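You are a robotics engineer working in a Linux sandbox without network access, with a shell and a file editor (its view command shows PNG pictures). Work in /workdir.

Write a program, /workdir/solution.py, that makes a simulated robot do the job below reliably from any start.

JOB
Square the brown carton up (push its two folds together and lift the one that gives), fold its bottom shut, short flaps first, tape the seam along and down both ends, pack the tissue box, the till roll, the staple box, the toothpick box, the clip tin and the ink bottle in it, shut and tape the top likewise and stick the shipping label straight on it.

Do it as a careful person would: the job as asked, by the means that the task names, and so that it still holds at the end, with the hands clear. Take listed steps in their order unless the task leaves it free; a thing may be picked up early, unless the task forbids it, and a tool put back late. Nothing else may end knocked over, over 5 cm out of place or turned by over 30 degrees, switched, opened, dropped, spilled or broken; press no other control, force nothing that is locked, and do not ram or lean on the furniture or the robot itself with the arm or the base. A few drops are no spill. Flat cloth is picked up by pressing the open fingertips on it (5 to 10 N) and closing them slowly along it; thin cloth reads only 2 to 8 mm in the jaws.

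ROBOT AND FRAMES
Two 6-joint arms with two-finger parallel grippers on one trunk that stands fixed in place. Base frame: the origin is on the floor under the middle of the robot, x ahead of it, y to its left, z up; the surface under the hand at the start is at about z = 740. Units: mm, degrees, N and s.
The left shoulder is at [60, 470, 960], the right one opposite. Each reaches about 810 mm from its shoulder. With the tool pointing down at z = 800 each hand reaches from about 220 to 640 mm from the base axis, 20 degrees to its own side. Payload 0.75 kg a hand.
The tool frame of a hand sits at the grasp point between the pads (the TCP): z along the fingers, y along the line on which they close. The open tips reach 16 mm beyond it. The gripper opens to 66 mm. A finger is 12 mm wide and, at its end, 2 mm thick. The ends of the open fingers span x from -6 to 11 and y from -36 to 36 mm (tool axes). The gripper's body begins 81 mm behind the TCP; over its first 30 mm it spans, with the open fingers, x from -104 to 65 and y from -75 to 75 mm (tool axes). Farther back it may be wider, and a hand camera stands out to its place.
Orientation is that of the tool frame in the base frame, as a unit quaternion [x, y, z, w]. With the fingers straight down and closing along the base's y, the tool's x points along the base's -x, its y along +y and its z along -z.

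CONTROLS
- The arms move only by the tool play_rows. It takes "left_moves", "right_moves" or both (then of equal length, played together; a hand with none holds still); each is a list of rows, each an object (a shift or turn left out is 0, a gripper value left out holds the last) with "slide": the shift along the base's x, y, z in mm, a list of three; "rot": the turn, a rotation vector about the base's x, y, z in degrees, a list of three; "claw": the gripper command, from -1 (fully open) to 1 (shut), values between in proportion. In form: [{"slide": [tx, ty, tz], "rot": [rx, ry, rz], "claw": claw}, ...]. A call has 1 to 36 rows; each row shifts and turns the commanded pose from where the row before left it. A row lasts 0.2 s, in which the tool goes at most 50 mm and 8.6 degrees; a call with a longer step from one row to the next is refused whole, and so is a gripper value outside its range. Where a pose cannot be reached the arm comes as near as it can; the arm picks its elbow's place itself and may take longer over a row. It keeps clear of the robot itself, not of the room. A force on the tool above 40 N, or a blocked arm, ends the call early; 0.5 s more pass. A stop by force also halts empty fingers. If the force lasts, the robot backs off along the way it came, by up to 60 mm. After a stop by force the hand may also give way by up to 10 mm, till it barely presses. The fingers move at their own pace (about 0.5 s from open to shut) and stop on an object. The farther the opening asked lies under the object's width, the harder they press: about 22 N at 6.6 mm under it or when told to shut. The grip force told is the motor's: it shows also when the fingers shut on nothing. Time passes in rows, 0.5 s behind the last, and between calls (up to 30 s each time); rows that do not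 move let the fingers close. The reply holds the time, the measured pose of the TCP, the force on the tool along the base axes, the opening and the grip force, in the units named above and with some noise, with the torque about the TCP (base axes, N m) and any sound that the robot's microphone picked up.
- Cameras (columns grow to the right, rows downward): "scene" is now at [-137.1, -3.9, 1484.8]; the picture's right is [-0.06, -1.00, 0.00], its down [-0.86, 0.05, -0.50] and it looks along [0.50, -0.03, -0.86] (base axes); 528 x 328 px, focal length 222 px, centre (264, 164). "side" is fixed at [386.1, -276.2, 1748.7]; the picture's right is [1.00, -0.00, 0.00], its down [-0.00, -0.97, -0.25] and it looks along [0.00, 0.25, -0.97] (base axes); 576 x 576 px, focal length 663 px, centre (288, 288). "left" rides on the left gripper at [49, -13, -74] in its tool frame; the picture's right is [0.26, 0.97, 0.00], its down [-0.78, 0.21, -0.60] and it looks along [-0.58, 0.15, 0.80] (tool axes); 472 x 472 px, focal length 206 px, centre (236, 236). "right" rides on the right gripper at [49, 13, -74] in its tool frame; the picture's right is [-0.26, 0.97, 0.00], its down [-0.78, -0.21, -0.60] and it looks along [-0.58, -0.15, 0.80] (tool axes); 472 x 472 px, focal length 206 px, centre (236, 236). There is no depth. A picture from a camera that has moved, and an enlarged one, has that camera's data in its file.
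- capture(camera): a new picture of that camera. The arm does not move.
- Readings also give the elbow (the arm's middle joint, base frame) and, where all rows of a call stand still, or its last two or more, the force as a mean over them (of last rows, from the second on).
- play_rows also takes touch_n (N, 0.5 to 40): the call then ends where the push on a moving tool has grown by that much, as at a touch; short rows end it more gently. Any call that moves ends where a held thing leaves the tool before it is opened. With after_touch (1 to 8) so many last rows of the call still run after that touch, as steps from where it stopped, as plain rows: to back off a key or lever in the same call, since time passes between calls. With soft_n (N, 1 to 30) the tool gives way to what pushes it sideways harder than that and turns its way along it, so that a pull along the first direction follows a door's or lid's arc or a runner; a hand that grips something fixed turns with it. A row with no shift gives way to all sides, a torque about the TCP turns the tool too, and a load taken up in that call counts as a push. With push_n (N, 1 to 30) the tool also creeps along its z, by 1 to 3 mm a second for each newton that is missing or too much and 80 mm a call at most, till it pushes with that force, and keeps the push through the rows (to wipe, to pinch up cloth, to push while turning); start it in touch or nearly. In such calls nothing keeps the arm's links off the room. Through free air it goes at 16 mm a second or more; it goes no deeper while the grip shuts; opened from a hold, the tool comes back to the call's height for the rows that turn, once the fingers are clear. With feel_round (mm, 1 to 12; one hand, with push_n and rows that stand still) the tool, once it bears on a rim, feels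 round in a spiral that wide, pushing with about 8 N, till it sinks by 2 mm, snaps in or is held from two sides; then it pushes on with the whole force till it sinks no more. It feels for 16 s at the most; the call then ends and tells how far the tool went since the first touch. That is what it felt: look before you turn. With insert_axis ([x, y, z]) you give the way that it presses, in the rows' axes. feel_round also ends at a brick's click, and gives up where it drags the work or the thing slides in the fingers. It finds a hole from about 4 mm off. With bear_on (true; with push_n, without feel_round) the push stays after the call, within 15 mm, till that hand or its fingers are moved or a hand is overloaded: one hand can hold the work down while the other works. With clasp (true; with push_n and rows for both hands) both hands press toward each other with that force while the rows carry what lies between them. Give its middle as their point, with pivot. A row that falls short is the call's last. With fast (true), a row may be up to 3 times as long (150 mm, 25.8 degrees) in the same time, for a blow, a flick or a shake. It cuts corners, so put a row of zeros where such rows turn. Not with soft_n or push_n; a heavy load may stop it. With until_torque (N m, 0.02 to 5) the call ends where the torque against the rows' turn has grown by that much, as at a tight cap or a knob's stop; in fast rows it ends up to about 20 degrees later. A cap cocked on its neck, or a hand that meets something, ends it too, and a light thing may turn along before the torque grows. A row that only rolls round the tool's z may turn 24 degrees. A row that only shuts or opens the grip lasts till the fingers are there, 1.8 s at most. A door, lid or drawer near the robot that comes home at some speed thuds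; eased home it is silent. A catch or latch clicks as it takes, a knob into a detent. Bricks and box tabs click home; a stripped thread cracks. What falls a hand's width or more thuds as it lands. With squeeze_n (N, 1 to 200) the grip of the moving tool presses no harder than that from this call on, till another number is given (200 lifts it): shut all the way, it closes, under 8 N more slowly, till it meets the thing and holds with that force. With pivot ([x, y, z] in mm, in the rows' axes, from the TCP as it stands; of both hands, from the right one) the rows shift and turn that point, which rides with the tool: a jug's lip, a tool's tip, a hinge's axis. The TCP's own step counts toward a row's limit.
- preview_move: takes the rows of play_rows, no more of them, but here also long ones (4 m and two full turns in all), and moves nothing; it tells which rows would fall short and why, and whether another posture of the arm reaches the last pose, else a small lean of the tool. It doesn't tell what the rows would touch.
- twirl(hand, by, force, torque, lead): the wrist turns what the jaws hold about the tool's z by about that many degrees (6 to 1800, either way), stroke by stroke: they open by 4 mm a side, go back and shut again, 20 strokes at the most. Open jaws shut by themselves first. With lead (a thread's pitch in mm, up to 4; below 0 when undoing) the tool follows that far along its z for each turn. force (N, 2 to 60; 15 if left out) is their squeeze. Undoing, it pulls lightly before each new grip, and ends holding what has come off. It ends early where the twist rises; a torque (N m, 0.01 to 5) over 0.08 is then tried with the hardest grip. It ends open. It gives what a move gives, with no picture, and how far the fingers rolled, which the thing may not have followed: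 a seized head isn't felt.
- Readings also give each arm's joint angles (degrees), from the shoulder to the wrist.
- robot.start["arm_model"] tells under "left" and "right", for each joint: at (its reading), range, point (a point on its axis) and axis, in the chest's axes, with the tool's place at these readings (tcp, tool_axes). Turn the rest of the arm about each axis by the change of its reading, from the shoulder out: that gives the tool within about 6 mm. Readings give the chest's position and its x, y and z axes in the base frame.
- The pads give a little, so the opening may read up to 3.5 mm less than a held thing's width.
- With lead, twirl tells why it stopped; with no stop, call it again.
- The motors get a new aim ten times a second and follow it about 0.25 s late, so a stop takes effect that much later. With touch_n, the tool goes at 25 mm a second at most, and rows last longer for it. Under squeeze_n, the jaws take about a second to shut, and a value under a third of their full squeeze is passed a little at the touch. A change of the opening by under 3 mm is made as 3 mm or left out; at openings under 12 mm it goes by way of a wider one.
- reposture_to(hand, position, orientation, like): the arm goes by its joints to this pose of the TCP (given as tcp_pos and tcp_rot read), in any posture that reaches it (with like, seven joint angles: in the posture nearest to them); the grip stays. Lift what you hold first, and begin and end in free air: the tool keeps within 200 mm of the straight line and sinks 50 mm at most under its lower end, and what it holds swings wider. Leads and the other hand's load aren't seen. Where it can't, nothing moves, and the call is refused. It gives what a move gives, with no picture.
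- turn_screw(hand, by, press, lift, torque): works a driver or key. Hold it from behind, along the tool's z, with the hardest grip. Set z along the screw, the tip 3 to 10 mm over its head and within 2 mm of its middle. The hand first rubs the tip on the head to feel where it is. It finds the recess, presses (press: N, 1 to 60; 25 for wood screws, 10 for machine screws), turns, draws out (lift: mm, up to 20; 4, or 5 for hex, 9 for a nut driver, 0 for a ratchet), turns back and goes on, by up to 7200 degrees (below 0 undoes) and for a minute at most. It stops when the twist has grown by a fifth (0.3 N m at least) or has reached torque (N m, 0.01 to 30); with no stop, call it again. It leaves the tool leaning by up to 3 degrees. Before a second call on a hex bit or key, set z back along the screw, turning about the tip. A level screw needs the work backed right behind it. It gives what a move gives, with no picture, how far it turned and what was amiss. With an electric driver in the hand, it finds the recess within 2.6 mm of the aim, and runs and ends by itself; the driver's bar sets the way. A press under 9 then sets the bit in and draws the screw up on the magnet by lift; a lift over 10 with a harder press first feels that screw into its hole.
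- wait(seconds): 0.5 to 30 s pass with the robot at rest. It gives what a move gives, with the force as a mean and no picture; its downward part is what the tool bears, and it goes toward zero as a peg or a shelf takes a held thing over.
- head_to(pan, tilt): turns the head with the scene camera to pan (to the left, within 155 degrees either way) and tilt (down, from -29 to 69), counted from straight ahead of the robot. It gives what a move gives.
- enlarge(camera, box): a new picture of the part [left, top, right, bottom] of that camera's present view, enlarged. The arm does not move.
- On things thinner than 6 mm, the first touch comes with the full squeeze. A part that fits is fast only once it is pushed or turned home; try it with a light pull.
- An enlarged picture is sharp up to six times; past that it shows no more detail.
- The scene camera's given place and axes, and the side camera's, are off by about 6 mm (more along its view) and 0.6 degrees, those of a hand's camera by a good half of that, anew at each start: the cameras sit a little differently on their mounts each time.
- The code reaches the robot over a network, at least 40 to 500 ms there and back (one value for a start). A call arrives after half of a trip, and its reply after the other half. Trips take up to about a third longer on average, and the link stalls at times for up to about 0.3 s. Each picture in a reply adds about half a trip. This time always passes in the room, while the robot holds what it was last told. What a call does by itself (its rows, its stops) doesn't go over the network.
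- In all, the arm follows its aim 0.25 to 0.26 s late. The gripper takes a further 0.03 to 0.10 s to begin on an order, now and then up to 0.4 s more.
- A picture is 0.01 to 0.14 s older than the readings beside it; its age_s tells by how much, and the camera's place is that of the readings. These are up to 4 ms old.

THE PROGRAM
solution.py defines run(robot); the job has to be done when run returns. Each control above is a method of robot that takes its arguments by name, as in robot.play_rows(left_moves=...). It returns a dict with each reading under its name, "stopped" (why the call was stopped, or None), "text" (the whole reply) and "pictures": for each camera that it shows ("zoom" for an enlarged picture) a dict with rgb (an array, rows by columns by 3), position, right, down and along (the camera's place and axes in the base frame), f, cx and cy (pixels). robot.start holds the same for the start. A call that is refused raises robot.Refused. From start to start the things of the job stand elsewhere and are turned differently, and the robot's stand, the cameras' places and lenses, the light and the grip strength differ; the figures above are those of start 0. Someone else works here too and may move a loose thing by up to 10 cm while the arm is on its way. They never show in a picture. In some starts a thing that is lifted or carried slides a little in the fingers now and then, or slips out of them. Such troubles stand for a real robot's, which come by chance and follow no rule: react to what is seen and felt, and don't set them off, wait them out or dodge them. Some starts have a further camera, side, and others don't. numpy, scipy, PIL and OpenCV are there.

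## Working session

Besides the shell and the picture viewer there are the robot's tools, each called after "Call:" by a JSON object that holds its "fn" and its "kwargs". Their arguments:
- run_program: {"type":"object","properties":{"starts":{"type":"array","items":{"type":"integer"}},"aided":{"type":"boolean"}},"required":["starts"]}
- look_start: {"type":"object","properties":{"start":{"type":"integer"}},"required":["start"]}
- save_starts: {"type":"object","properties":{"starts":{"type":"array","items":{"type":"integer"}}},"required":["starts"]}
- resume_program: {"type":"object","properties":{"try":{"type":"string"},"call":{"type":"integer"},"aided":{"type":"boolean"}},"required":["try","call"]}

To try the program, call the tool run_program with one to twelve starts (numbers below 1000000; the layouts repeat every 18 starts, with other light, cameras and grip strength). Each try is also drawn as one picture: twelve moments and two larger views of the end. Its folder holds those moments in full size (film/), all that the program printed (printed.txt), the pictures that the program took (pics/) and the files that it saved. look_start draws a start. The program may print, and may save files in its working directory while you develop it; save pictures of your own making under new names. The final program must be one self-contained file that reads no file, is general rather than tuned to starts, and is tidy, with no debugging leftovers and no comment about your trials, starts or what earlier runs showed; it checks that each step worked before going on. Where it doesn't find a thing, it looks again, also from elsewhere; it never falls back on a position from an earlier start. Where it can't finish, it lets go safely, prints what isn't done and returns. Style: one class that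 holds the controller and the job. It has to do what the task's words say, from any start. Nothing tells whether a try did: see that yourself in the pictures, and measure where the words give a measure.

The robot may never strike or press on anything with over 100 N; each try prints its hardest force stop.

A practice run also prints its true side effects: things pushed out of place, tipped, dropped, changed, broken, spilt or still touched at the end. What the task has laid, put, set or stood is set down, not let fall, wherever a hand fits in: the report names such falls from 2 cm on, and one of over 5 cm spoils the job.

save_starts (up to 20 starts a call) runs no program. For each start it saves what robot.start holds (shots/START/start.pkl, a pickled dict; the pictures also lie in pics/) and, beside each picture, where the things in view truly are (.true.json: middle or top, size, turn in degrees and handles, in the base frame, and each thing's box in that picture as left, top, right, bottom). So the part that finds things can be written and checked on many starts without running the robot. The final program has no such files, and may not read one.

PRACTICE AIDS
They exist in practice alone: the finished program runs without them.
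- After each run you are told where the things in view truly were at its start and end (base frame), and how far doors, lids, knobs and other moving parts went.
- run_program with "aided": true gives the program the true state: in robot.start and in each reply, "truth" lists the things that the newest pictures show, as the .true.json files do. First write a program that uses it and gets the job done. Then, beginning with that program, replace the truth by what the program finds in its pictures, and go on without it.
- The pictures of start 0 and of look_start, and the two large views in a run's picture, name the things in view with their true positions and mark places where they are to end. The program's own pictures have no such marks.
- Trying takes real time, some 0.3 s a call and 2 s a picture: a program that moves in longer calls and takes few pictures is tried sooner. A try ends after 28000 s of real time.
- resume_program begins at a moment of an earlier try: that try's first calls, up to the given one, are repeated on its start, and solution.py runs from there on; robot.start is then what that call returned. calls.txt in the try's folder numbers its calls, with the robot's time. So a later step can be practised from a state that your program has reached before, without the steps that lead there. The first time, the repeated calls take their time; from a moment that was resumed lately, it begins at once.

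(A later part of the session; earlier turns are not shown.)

View /workdir/out/m.png

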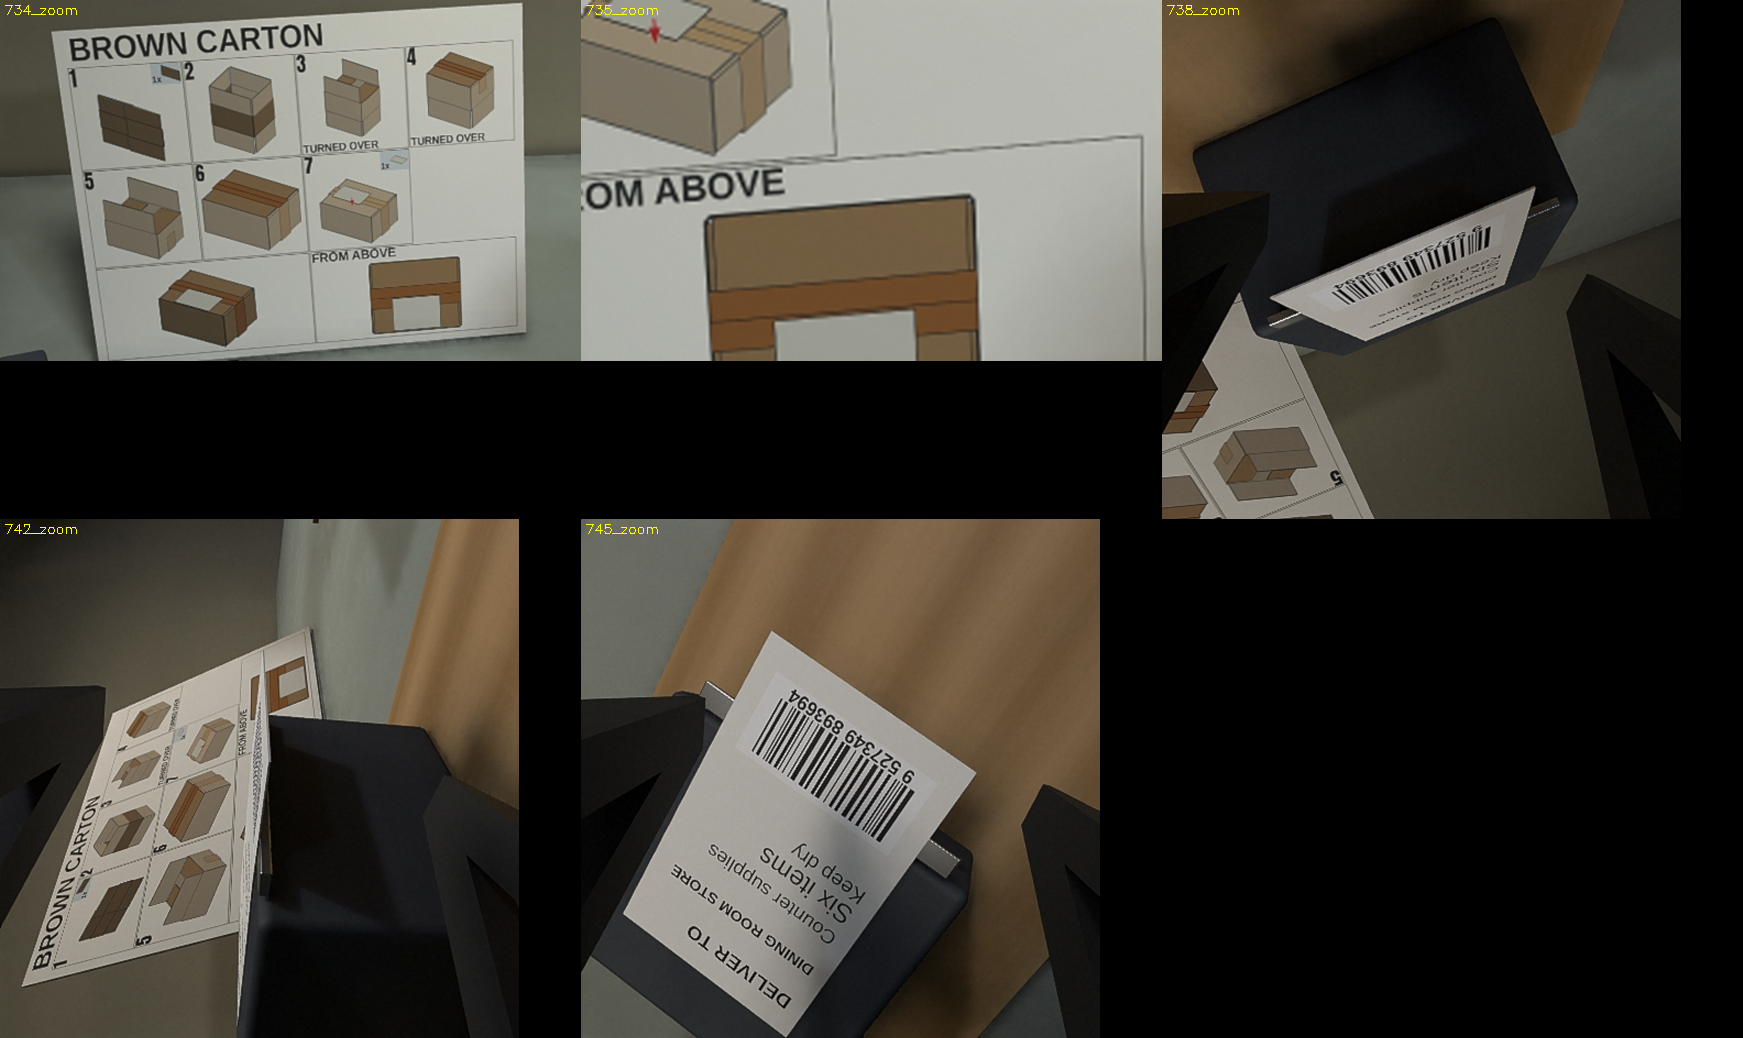

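```bash
cd /workdir && ls && wc -l src/*.py
```

```text
__pycache__
b.sh
dry.sh
e.py
kin.py
lib0.py
old
out
pics
runs
shots
solution.py
src
start0
tools
v.sh
  201 src/1_math.py
  316 src/2_sight.py
  254 src/3_motion.py
   93 src/4_look.py
  172 src/5_square.py
   97 src/6_fold.py
  150 src/7_tape.py
  132 src/8_pack.py
  183 src/dev.py
 1598 total
```

```bash
cd /workdir && cat src/1_math.py src/2_sight.py
```

```text
import math
from collections import namedtuple
from contextlib import suppress
from itertools import cycle, product

import cv2
import numpy as np
from scipy.ndimage import gaussian_filter1d
from scipy.optimize import least_squares
from scipy.spatial.distance import cdist
from scipy.spatial.transform import Rotation

HANDS = ("left", "right")
TABLE = 740.0
TIP = 16.0


def vec(*v):
    return np.array(v, float)


X, Y, Z = np.eye(3)
TOE, HEEL = vec(-6, 0, TIP), vec(6, 0, TIP)


def norm(v):
    return float(np.linalg.norm(v))


def unit(v):
    return np.asarray(v, float) / np.linalg.norm(v)


def cos(a):
    return math.cos(math.radians(a))


def sin(a):
    return math.sin(math.radians(a))


def heading(v):
    return math.degrees(math.atan2(v[1], v[0]))


def wrap(a, period=360.0):
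    return (a + period / 2) % period - period / 2


def turn(v):
    """Rotation matrix of a rotation vector in degrees."""
    return cv2.Rodrigues(np.radians(np.asarray(v, float)))[0]


def turn_of(R):
    return np.degrees(Rotation.from_matrix(R).as_rotvec())


def Rx(a):
    c, s = cos(a), sin(a)
    return np.array([[1, 0, 0], [0, c, -s], [0, s, c]])


def Ry(a):
    c, s = cos(a), sin(a)
    return np.array([[c, 0, s], [0, 1, 0], [-s, 0, c]])


def Rz(a):
    c, s = cos(a), sin(a)
    return np.array([[c, -s, 0], [s, c, 0], [0, 0, 1]])


def axes(z, y):
    """The frame with this z axis whose y axis is nearest to y."""
    z = unit(z)
    y = unit(y - z * (y @ z))
    return np.column_stack([np.cross(y, z), y, z])


def leaning(toward, tilt, y):
    """Tool axes that point down and, by the tilt, along a level direction."""
    return axes(toward * sin(tilt) - Z * cos(tilt), y)


def tip_at(p, R, point=(0, 0, TIP)):
    """The tool pose that has a point of the tool at p."""
    return p - R @ point, R


def moved(pose, by):
    return pose[0] + by, pose[1]


def backed(pose, by):
    return moved(pose, -by * pose[1][:, 2])


# Arm kinematics. A posture is the six moving joints in degrees.

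UPPER = math.hypot(60, 300)
UPPER_BEND = math.degrees(math.atan2(60, 300))
FORE = 300.0
PALM = 199.7
JOINT_RANGE = np.array([[-175, 175], [-104, 70], [2, 178], [-175, 175], [-105, 126], [-175, 175]], float)
PARK = vec(-15, -17, 108, 0, 89, 0)
JOINT_FRICTION = vec(0.22, 0.55, 0.42, 0.3, 0.14, 0.28)
JOINT_STIFFNESS = vec(70, 215, 190, 25, 70, 10) * 1000 * math.pi / 180


def side(hand):
    return 1 if hand == "right" else -1


def shoulder(hand):
    return vec(60, -470 * side(hand), 960)


def chain(hand, q, foot=np.eye(3)):
    """Elbow, wrist, TCP and tool axes of a posture; foot is the tilt of the arm's mount."""
    g = side(hand)
    waist = foot @ Rz(g * q[0])
    elbow = shoulder(hand) + waist @ Ry(q[1]) @ vec(60, 0, 300)
    fore = waist @ Ry(q[1] + q[2] - 90)
    wrist = elbow + fore[:, 0] * FORE
    R = fore @ Rx(g * q[3]) @ Ry(q[4]) @ Rx(g * q[5]) @ Ry(90)
    return elbow, wrist, wrist + R[:, 2] * PALM, R


def inverse(hand, p, R, near=None, foot=np.eye(3)):
    """The posture for a tool pose (the one nearest to near), or None out of reach."""
    g = side(hand)
    d, R = (p - R[:, 2] * PALM - shoulder(hand)) @ foot, foot.T @ R
    span = norm(d)
    if not 20 < span < UPPER + FORE - 0.5:
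        return None
    lift = math.degrees(math.acos((UPPER ** 2 + span ** 2 - FORE ** 2) / (2 * UPPER * span)))
    bend = 180 - math.degrees(math.acos((UPPER ** 2 + FORE ** 2 - span ** 2) / (2 * UPPER * FORE)))
    q1 = math.degrees(math.atan2(math.hypot(d[0], d[1]), d[2])) - lift - UPPER_BEND
    q2 = bend + UPPER_BEND
    M = (Rz(heading(d)) @ Ry(q1 + q2 - 90)).T @ R @ Ry(-90)
    q = vec(g * heading(d), q1, q2, g * heading((-M[2, 0], M[1, 0])),
            math.degrees(math.acos(max(-1, min(1, M[0, 0])))), g * heading((M[0, 2], M[0, 1])))
    if near is None:
        return q
    both = [q, q * (1, 1, 1, 1, -1, 1) + (0, 0, 0, 180, 0, 180)]
    return min((near + wrap(c - near) for c in both), key=lambda c: np.abs(c - near).sum())


def margin(q):
    """Degrees that are left to the nearest joint limit."""
    return -99.0 if q is None else float(min((q - JOINT_RANGE[:, 0]).min(), (JOINT_RANGE[:, 1] - q).min()))


def sag(hand, q):
    """How far the soft joints give under the arm's own weight."""
    elbow, wrist, tcp, _ = chain(hand, q)
    out = Rz(side(hand) * q[0])[:, 0]
    e, w, t = ((p - shoulder(hand)) @ out for p in (elbow, wrist, tcp))
    return vec(0, (e + 1.2 * w + 0.8 * t) * 0.95e-3, (1.2 * (w - e) + 0.8 * (t - e)) * 0.92e-3, 0, 0, 0)


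def wind_up(hand, q, force, point):
    """How far the joints' commands must lead for a point of the tool to exert a force."""
    g = side(hand)
    elbow, wrist, tcp, R = chain(hand, q)
    across = Rz(g * q[0])[:, 1]
    fore = unit(wrist - elbow)
    pivots = np.array([shoulder(hand), shoulder(hand), elbow, wrist, wrist, wrist])
    spins = np.array([g * Z, across, across, g * fore, turn(g * q[3] * fore) @ across, g * R[:, 2]])
    return np.cross(spins, tcp + R @ point - pivots) @ force / JOINT_STIFFNESS


def slack(q):
    """Degrees that are left to a joint limit, a stretched or folded elbow or a straight wrist."""
    return -99.0 if q is None else min(margin(q), q[2] - 24, 168 - q[2], q[4] - 8)


def hand_balls(hand, opening):
    """Balls that fill the gripper, in the tool's axes; the first FINGER_BALLS fill the fingers' ends."""
    finger = ((3.5, 2, 12, 3), (6.5, 5, 0, 4.5), (9.5, 9, -14, 6.5), (12.5, 13.5, -30, 9), (16, 18, -50, 12),
              (14, 18, -68, 12))
    return np.array([(i * x, j * (opening / 2 + y), z, r) for x, y, z, r in finger for i in (-1, 1) for j in (-1, 1)]
                    + [(x, y, -87, 13) for x in (-7, 7) for y in range(-63, 64, 21)]
                    + [(-12, 0, -116, 24), (-52, 0, -116, 18), (-90, 0, -120, 29), (50, 13 * side(hand), -80, 14),
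                       (35, 13 * side(hand), -95, 10), (0, 0, -150, 31), (0, 0, -180, 33), (0, 0, -205, 33)])


FINGER_BALLS = 16


def arm_balls(hand, q, foot, tool):
    """The balls of a tool, and of the arm that holds it, in the base frame."""
    elbow, wrist, tcp, R = chain(hand, q, foot)
    part = np.linspace(0.15, 1, 7)[:, None]
    middles = np.vstack([tcp + tool[:, :3] @ R.T, wrist + (elbow - wrist) * part,
                         shoulder(hand) + (elbow - shoulder(hand)) * part[1::2]])
    return np.column_stack([middles, np.r_[tool[:, 3], [34] * 7, [45] * 3]])


Trouble, NoWay = RuntimeError, NotImplementedError


# Shapes. A block is (axes, middle, half sizes); balls are rows of x, y, z, radius.

LONG, SHORT, FLAP, BOARD = 105.0, 80.0, 80.0, 3.5
HINGE = (50.5, 47.0, 50.5, 47.0)
FRONT, RIGHT, BACK, LEFT = range(4)


Box = namedtuple("Box", "middle R corner upper lower", defaults=(90.0, (0, 0, 0, 0), (0, 0, 0, 0)))


def panels(box):
    """The carton's blocks: wall, upper flap and lower flap of each side. Flaps count inward."""
    a, b = X * LONG, Rz(box.corner)[:, 0] * SHORT
    blocks = []
    for k, (at, along) in enumerate(((-b, a), (a, b), (b, -a), (-a, -b))):
        S, half = box.R @ Rz(heading(along)), norm(along)
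        at = box.middle + box.R @ at - S[:, 1] * BOARD / 2
        blocks.append((S, at, vec(half, BOARD / 2, HINGE[k])))
        for end, fold in ((1, box.upper[k]), (-1, box.lower[k])):
            F = S @ Rx(-end * fold)
            blocks.append((F, at + end * (S[:, 2] * HINGE[k] + F[:, 2] * FLAP / 2), vec(half - 3, BOARD / 2, FLAP / 2)))
    return blocks


def lying(x, y, yaw, corner=2.0):
    """The carton lying on its front wall, whose middle is at x, y."""
    R = Rz(yaw) @ Rx(90)
    return Box(vec(x, y, TABLE + BOARD) + R @ Rz(corner)[:, 0] * SHORT, R, corner)


def upright(x, y, yaw, corner=90.0):
    return Box(vec(x, y, TABLE + HINGE[FRONT] + FLAP), Rz(yaw), corner)


def flat_carton(*place):
    return panels(lying(*place))


def on_flap(box, k, along, out, fold=None):
    """A point in an upper flap at some fold, and the flap's axes: along the hinge, inward, outward."""
    F, middle, _ = panels(box if fold is None else box._replace(upper=(fold,) * 4))[3 * k + 1]
    return middle + F @ (along, 0, out - FLAP / 2), F


def pinching(box, k, along, out, slant, flip, fold=None):
    """The tool pose that has an upper flap between the fingertips; the tool slants along the hinge."""
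    p, F = on_flap(box, k, along, out, fold)
    return tip_at(p, F @ leaning(X, slant, flip * Y))


def standing(x, y, yaw, size, foot=TABLE):
    return Rz(yaw), vec(x, y, foot + size[2] / 2), vec(*size) / 2


def round_thing(x, y, radius, height, foot):
    return [standing(x, y, yaw, (1.92 * radius, 0.8 * radius, height), foot) for yaw in (0, 45, 90, 135)]


# Goods in the order of packing: size, width and depth of the grip, berth in the carton (x, y, yaw), and what is under it.
Good = namedtuple("Good", "size width depth berth on", defaults=(None,))
GOODS = {"staple box": Good((64, 38, 26), 38, 14, (-51, -28, 223)),
         "toothpick box": Good((60, 34, 30), 34, 15, (-51, -28, 223), "staple box"),
         "tissue box": Good((70, 46, 40), 46, 16, (54, 28, 47)),
         "clip tin": Good((48, 48, 28), 48, 15, (54, 28, 47), "tissue box"),
         "till roll": Good((45, 45, 57), 45, 16, (-61, 39, 133)),
         "ink bottle": Good((32, 32, 63), 18, 11, (5, -49, 257))}
STOWING_TILT = 28


def is_round(name):
    return GOODS[name].size[0] == GOODS[name].size[1]


def good_blocks(name, x, y, yaw, foot):
    size = GOODS[name].size
    return round_thing(x, y, size[0] / 2, size[2], foot) if is_round(name) else [standing(x, y, yaw, size, foot)]


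def good_balls(name, x, y, yaw, foot):
    a, b, c = GOODS[name].size
    r = min(b, c) / 2
    return carried(np.array([(i * (a / 2 - r), j * (b / 2 - r), r, r + 2) for i in (-1, 1) for j in (-1, 1)]),
                   vec(x, y, foot), Rz(yaw))


def taking(name, x, y, yaw, foot, tilt):
    """The tool pose that has one of the goods between the fingertips."""
    return tip_at(vec(x, y, foot + GOODS[name].size[2] - GOODS[name].depth), Rz(yaw) @ leaning(X, tilt, Y))


# The tape gun's axes: x toward its nose, y against the way it tapes, z away from the side on which it lies.
GRIP, ROLLER, REEL, NOSE = vec(-90, -17, 0), vec(141.5, -50, 0), vec(43, 7.5, 0), vec(153.5, -50, -29)
GUN_MIDDLE, GUN_WEIGHT = vec(20, -8, 0), 4.0
GUN_BALLS = np.array([(*(REEL + Rz(a)[:, 0] * 30), 29) for a in range(0, 360, 45)] + [(x, -17, 0, 14) for x in (-140, -40)]
                     + [(x, y, z, 12) for x, y in (ROLLER[:2], (118, -28), (105, -45)) for z in (-17, 0, 17)])

# The gun's way past the hand that holds the seam: the roller's place along and over the carton's top, the gun's
# lean, and how far it keeps behind the seam. Taping: the roller's place, the gun's lean, and its push ahead and down.
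PASSING = ((140, 60, 12, 45), (30, 50, 12, 45), (-50, 42, 12, 45), (-138, 30, 12, 25), (-142, -10, 8, 10), (-138, -46, 3, 0))
UP_THE_END = ((-120.5, -46, 3, 3, 0),) * 3 + ((-120.5, -25, 3, 3, 0), (-120.5, -4, 3, 3, 0))
OVER_THE_EDGE = ((-118, 6, 4, 2, 0), (-110, 16, 5, 1, 0), (-64, 22, 6, 0, 0), (-63, 10, 6, 0, 0.1))
ONTO_THE_SEAM = ((-60, 12, 7, 0, 4), (-56, 12, 7, 0, 9), (-52, 12, 7, 0, 13))
ALONG_THE_SEAM = tuple((along, 12, 7, 0, 13) for along in (-20, 20, 55, 82, 94))
ROUND_THE_EDGE = ((96, 14, 8, 0, 0), (106, 26, 25, 0, 0), (122, 22, 55, 0, 0), (136, 6, 74, 0, 0), (134, -14, 80, 0, 0))
DOWN_THE_END = ((120.5, -14, 80, -1.5, 0), *((120.5, up, 80, -4, 0) for up in (-14, -25, -36, -47)))


def gun_blocks(p, R):
    parts = [standing(-93, -17, 0, (130, 22, 40), -20), *round_thing(*REEL[:2], 55, 54, -29),
             *round_thing(*ROLLER[:2], 12, 54, -29), standing(112, -32, 0, (36, 30, 54), -29)]
    return [(R @ S, p + R @ middle, half) for S, middle, half in parts]


def holding_gun(p, R, angle, back=0.0, high=0.0, give=0.0):
    """The tool pose that holds the gun at p, R by its handle, with the fingers at an angle to it."""
    return tip_at(p + R @ (GRIP + (-back, 0, 7 + high)), R @ Rz(give) @ axes(vec(cos(angle), 0, -sin(angle)), Y), (0, 0, 3))


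def border(a, b):
    """Points along the border of a rectangle with these half sides."""
    return np.array([(x, y) for x in np.linspace(-a, a, 2 + int(a / 8)) for y in np.linspace(-b, b, 2 + int(b / 8))
                     if abs(x) == a or abs(y) == b])


def carried(balls, p, R):
    return np.column_stack([p + balls[:, :3] @ R.T, balls[:, 3]])


# Squaring up: the corner's angle, how far the front wall is lifted, the hands' tilts, and their push.
SQUARING = ((2, 0, 26, 33, 0), (7, 0, 26, 33, 15), (16, 0, 26, 32, 13), (28, 0, 26, 30, 7), (42, 0, 26, 28, 4),
            (55, 0, 26, 26, 3), (60, 5, 27, 25, 2), (70, 12, 30, 25, 2), (80, 20, 35, 25, 2), (90, 26, 42, 25, 2),
            (100, 30, 48, 25, 2), (110, 34, 52, 26, 2), (120, 42, 54, 30, 2), (130, 53, 56, 40, 2),
            (135, 57, 58, 45, 2))
EASING = ((130, 53, 56, 40, 1), (120, 42, 54, 30, 1), (110, 32, 52, 25, 0.7), (100, 20, 48, 25, 0.7),
          (92, 8, 44, 25, 0.5), (85, 3, 42, 25, 0))
# Standing it up: how far it is rolled, and the part of its way that it has gone.
STANDING = ((0, 0), (15, 0.1), (30, 0.25), (45, 0.45), (60, 0.7), (75, 0.9), (90, 1))


def at_folds(place, corner, lift, left_tilt, right_tilt, off=0.0):
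    """The tool poses that have the fingertips at the two folds of the lying carton."""
    u, v, _ = Rz(place[2]).T
    foot = vec(*place[:2], TABLE + BOARD) + u * LONG - v * 20
    left = foot - u * (2 * LONG * cos(lift) + off) + Z * 2 * LONG * sin(lift)
    right = foot + u * (2 * SHORT * cos(corner - lift) + off) + Z * 2 * SHORT * sin(corner - lift)
    return {"left": tip_at(left, leaning(u, left_tilt, v), TOE), "right": tip_at(right, leaning(-u, right_tilt, -v), TOE)}


def gaps(balls, blocks):
    """The distance from each ball to the nearest block."""
    R, middle, half = map(np.array, zip(*blocks))
    local = (balls[:, :3] @ np.concatenate(R, 1)).reshape(len(balls), -1, 3) - np.einsum("bi,bij->bj", middle, R)
    out = np.abs(local) - half
    return (np.linalg.norm(np.maximum(out, 0), axis=2) + np.minimum(out.max(2), 0)).min(1) - balls[:, 3]


def apart(a, b):
    return (cdist(a[:, :3], b[:, :3]) - a[:, 3:] - b[:, 3]).min()


def first_hit(blocks, origin, directions):
    """The multiple of each direction at which its ray meets a block."""
    nearest = np.full(len(directions), np.inf)
    for R, middle, half in blocks:
        o, d = (origin - middle) @ R, directions @ R + 1e-12
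        a, b = (-half - o) / d, (half - o) / d
        enter, leave = np.minimum(a, b).max(1), np.maximum(a, b).min(1)
        nearest = np.where((enter < leave) & (enter > 0), np.minimum(nearest, enter), nearest)
    return nearest


def edge_marks(blocks, step):
    """Points on the blocks' edges: the block's number, the point and the edge's direction in its axes."""
    which, points, directions = [], [], []
    for k, (_, _, half) in enumerate(blocks):
        for axis in np.flatnonzero(half > 5):
            run = np.linspace(3 - half[axis], half[axis] - 3, max(2, int(2 * half[axis] / step)))
            for signs in ((1, 1), (1, -1), (-1, 1), (-1, -1)):
                points.append(np.insert(signs, axis, 0) * half + np.outer(run, np.eye(3)[axis]))
                directions += [np.eye(3)[axis]] * len(run)
                which += [k] * len(run)
    return np.array(which), np.vstack(points), np.array(directions)


def placed(blocks, which, points):
    R, middle, _ = map(np.array, zip(*blocks))
    return middle[which] + np.einsum("nij,nj->ni", R[which], points)


# Pictures. A view is a picture with its camera's place p and axes R (right, down, along).

View = namedtuple("View", "rgb p R f centre")


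def view_of(picture):
    R = Rotation.from_matrix(np.column_stack([picture[k] for k in ("right", "down", "along")])).as_matrix()
    rgb = cv2.GaussianBlur(np.asarray(picture["rgb"], np.float32), (0, 0), 0.6)
    return View(rgb, vec(*picture["position"]), R, picture["f"], vec(picture["cx"], picture["cy"]) - 0.5)


def nudged(view, by):
    return view._replace(p=view.p + by[:3], R=turn(by[3:]) @ view.R)


def project(view, points):
    d = (points - view.p) @ view.R
    return view.centre + view.f * d[..., :2] / np.maximum(d[..., 2:], 1)


def rays(view, pixels):
    return np.concatenate([(pixels - view.centre) / view.f, np.ones_like(pixels[..., :1])], -1) @ view.R.T


def on_level(view, pixels, z):
    d = rays(view, pixels)
    return view.p + d * (z - view.p[2]) / d[..., 2:]


def shown(view, pixels, border=3):
    return ((pixels > border) & (pixels < 2 * view.centre - border)).all(-1)


def sample(image, pixels):
    """The image's values at an array of pixels; 0 outside."""
    grid = np.clip(pixels, -9, 9999).astype(np.float32).reshape(-1, pixels.shape[-2], 2)
    return cv2.remap(image, grid, None, cv2.INTER_LINEAR).reshape(pixels.shape[:-1] + image.shape[2:])


def level_grid(middle, reach, z, step):
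    """The points of a level square, with x along the rows and y along the columns."""
    run = np.arange(-reach, reach + step / 2, step)
    return np.stack(np.broadcast_arrays(middle[0] + run[:, None], middle[1] + run, z), -1)


def warmth(rgb):
    """About 0.18 on card and wood, about 0 on grey."""
    return (rgb[..., 0] - rgb[..., 2]) / (rgb.sum(-1) + 25)


def outline(view, blocks, step=8.0):
    """Points on the blocks' outline in a view, with the outward normals in the picture."""
    which, points, directions = edge_marks(blocks, step)
    at = project(view, placed(blocks, which, points))
    along = project(view, placed(blocks, which, points + directions)) - at
    normal = along[:, ::-1] * (-1, 1) / np.linalg.norm(along, axis=1, keepdims=True)
    a, b, far_a, far_b = (np.isfinite(first_hit(blocks, view.p, rays(view, at + k * normal)))
                          for k in (0.15, -0.15, 8, -8))
    keep = (a != b) & (far_a != far_b) & shown(view, at)
    return which[keep], points[keep], np.where(a[:, None], -normal, normal)[keep]


def card_edges(view, at, normal, reach):
    """Where card gives way to grey along each normal, and whether it does."""
    run = np.arange(-reach - 3, reach + 3.1, 0.5)
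    strip = sample(view.rgb, at[:, None] + run[:, None] * normal[:, None])
    warm = warmth(strip)
    fall = -gaussian_filter1d(warm, 1.5, axis=1, order=1)
    i, j = np.arange(len(at)), fall[:, 6:-6].argmax(1) + 6
    found = (warm[i, j - 6] - warm[i, j + 6] > 0.08) & (strip[i, j + 6].mean(1) > 0.3 * strip[i, j - 6].mean(1))
    a, b, c = fall[i, j - 1], fall[i, j], fall[i, j + 1]
    return at + normal * (run[j] + 0.5 * np.clip((a - c) / (2 * (a - 2 * b + c) - 1e-9), -1, 1))[:, None], found


def register(view, place):
    """The view moved till it sees the flat carton at a place, and that pose's covariance; or None."""
    blocks = flat_carton(*place)
    which, points, normal = outline(view._replace(centre=view.centre * 2), blocks, 16)
    if len(which) < 30:
        return None
    at = project(view, placed(blocks, which, points))
    probes = rays(view, np.array([at - 7 * normal, at + 7 * normal]))
    turns = np.stack(np.meshgrid(*[np.arange(-12, 13, 2.0)] * 3), -1).reshape(-1, 3)
    turned = np.einsum("snj,tji->tsni", probes, Rotation.from_rotvec(np.radians(turns)).as_matrix())
    card = np.clip((warmth(view.rgb) - 0.09) / 0.05, -1, 1) * (view.rgb.mean(2) > 40)
    votes = sample(card, project(view, view.p + turned)).mean(2)
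    by = np.r_[0, 0, 0, turns[np.argmax(votes[:, 0] - votes[:, 1])]]
    for reach in (10, 7, 5, 3, 3):
        which, points, normal = outline(nudged(view, by), blocks)
        if len(which) < 50:
            return None
        points = placed(blocks, which, points)
        edge, found = card_edges(view, project(nudged(view, by), points), normal, reach)

        def misses(x):
            return np.r_[((project(nudged(view, x), points) - edge) * normal).sum(1)[found], x[:3] / 25, x[3:] / 8]

        fit = least_squares(misses, by, loss="cauchy", f_scale=max(0.5, reach / 8))
        by = fit.x
    miss = np.abs(fit.fun[:-6])
    if (miss < 0.7).sum() < 60 or np.median(miss) > 0.3:
        return None
    return nudged(view, by), np.linalg.inv(fit.jac.T @ fit.jac)


def best_match(image, patterns):
    """The pattern that best matches an image somewhere: score, key, and the place of its middle."""
    found = []
    for key, pattern in patterns.items():
        _, score, _, (col, row) = cv2.minMaxLoc(cv2.matchTemplate(image, pattern.astype(np.float32), cv2.TM_CCORR))
        found.append((score, key, (row + len(pattern) // 2, col + len(pattern) // 2)))
    return max(found)


def find_flat_carton(view):
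    """The rough place of the flat carton in a view of the table, or None."""
    grid, around = level_grid((480, -150), 560, TABLE + 8, 4), level_grid((0, 0), 256, 0, 4)
    card = np.clip((warmth(sample(view.rgb, project(view, grid))) - 0.09) / 0.05, -1, 1)
    patterns = {}
    for yaw in range(-150, -29, 3):
        out = (np.abs(around @ Rz(yaw))[..., :2] - (185, 130)).max(2)
        inner, outer = out < 0, (out > 0) & (out < 20)
        patterns[yaw] = inner / inner.sum() - outer / outer.sum()
    score, yaw, cell = best_match(card, patterns)
    return np.r_[(grid[cell] - Rz(yaw)[:, 0] * SHORT)[:2], yaw] if score > 1.1 else None
```

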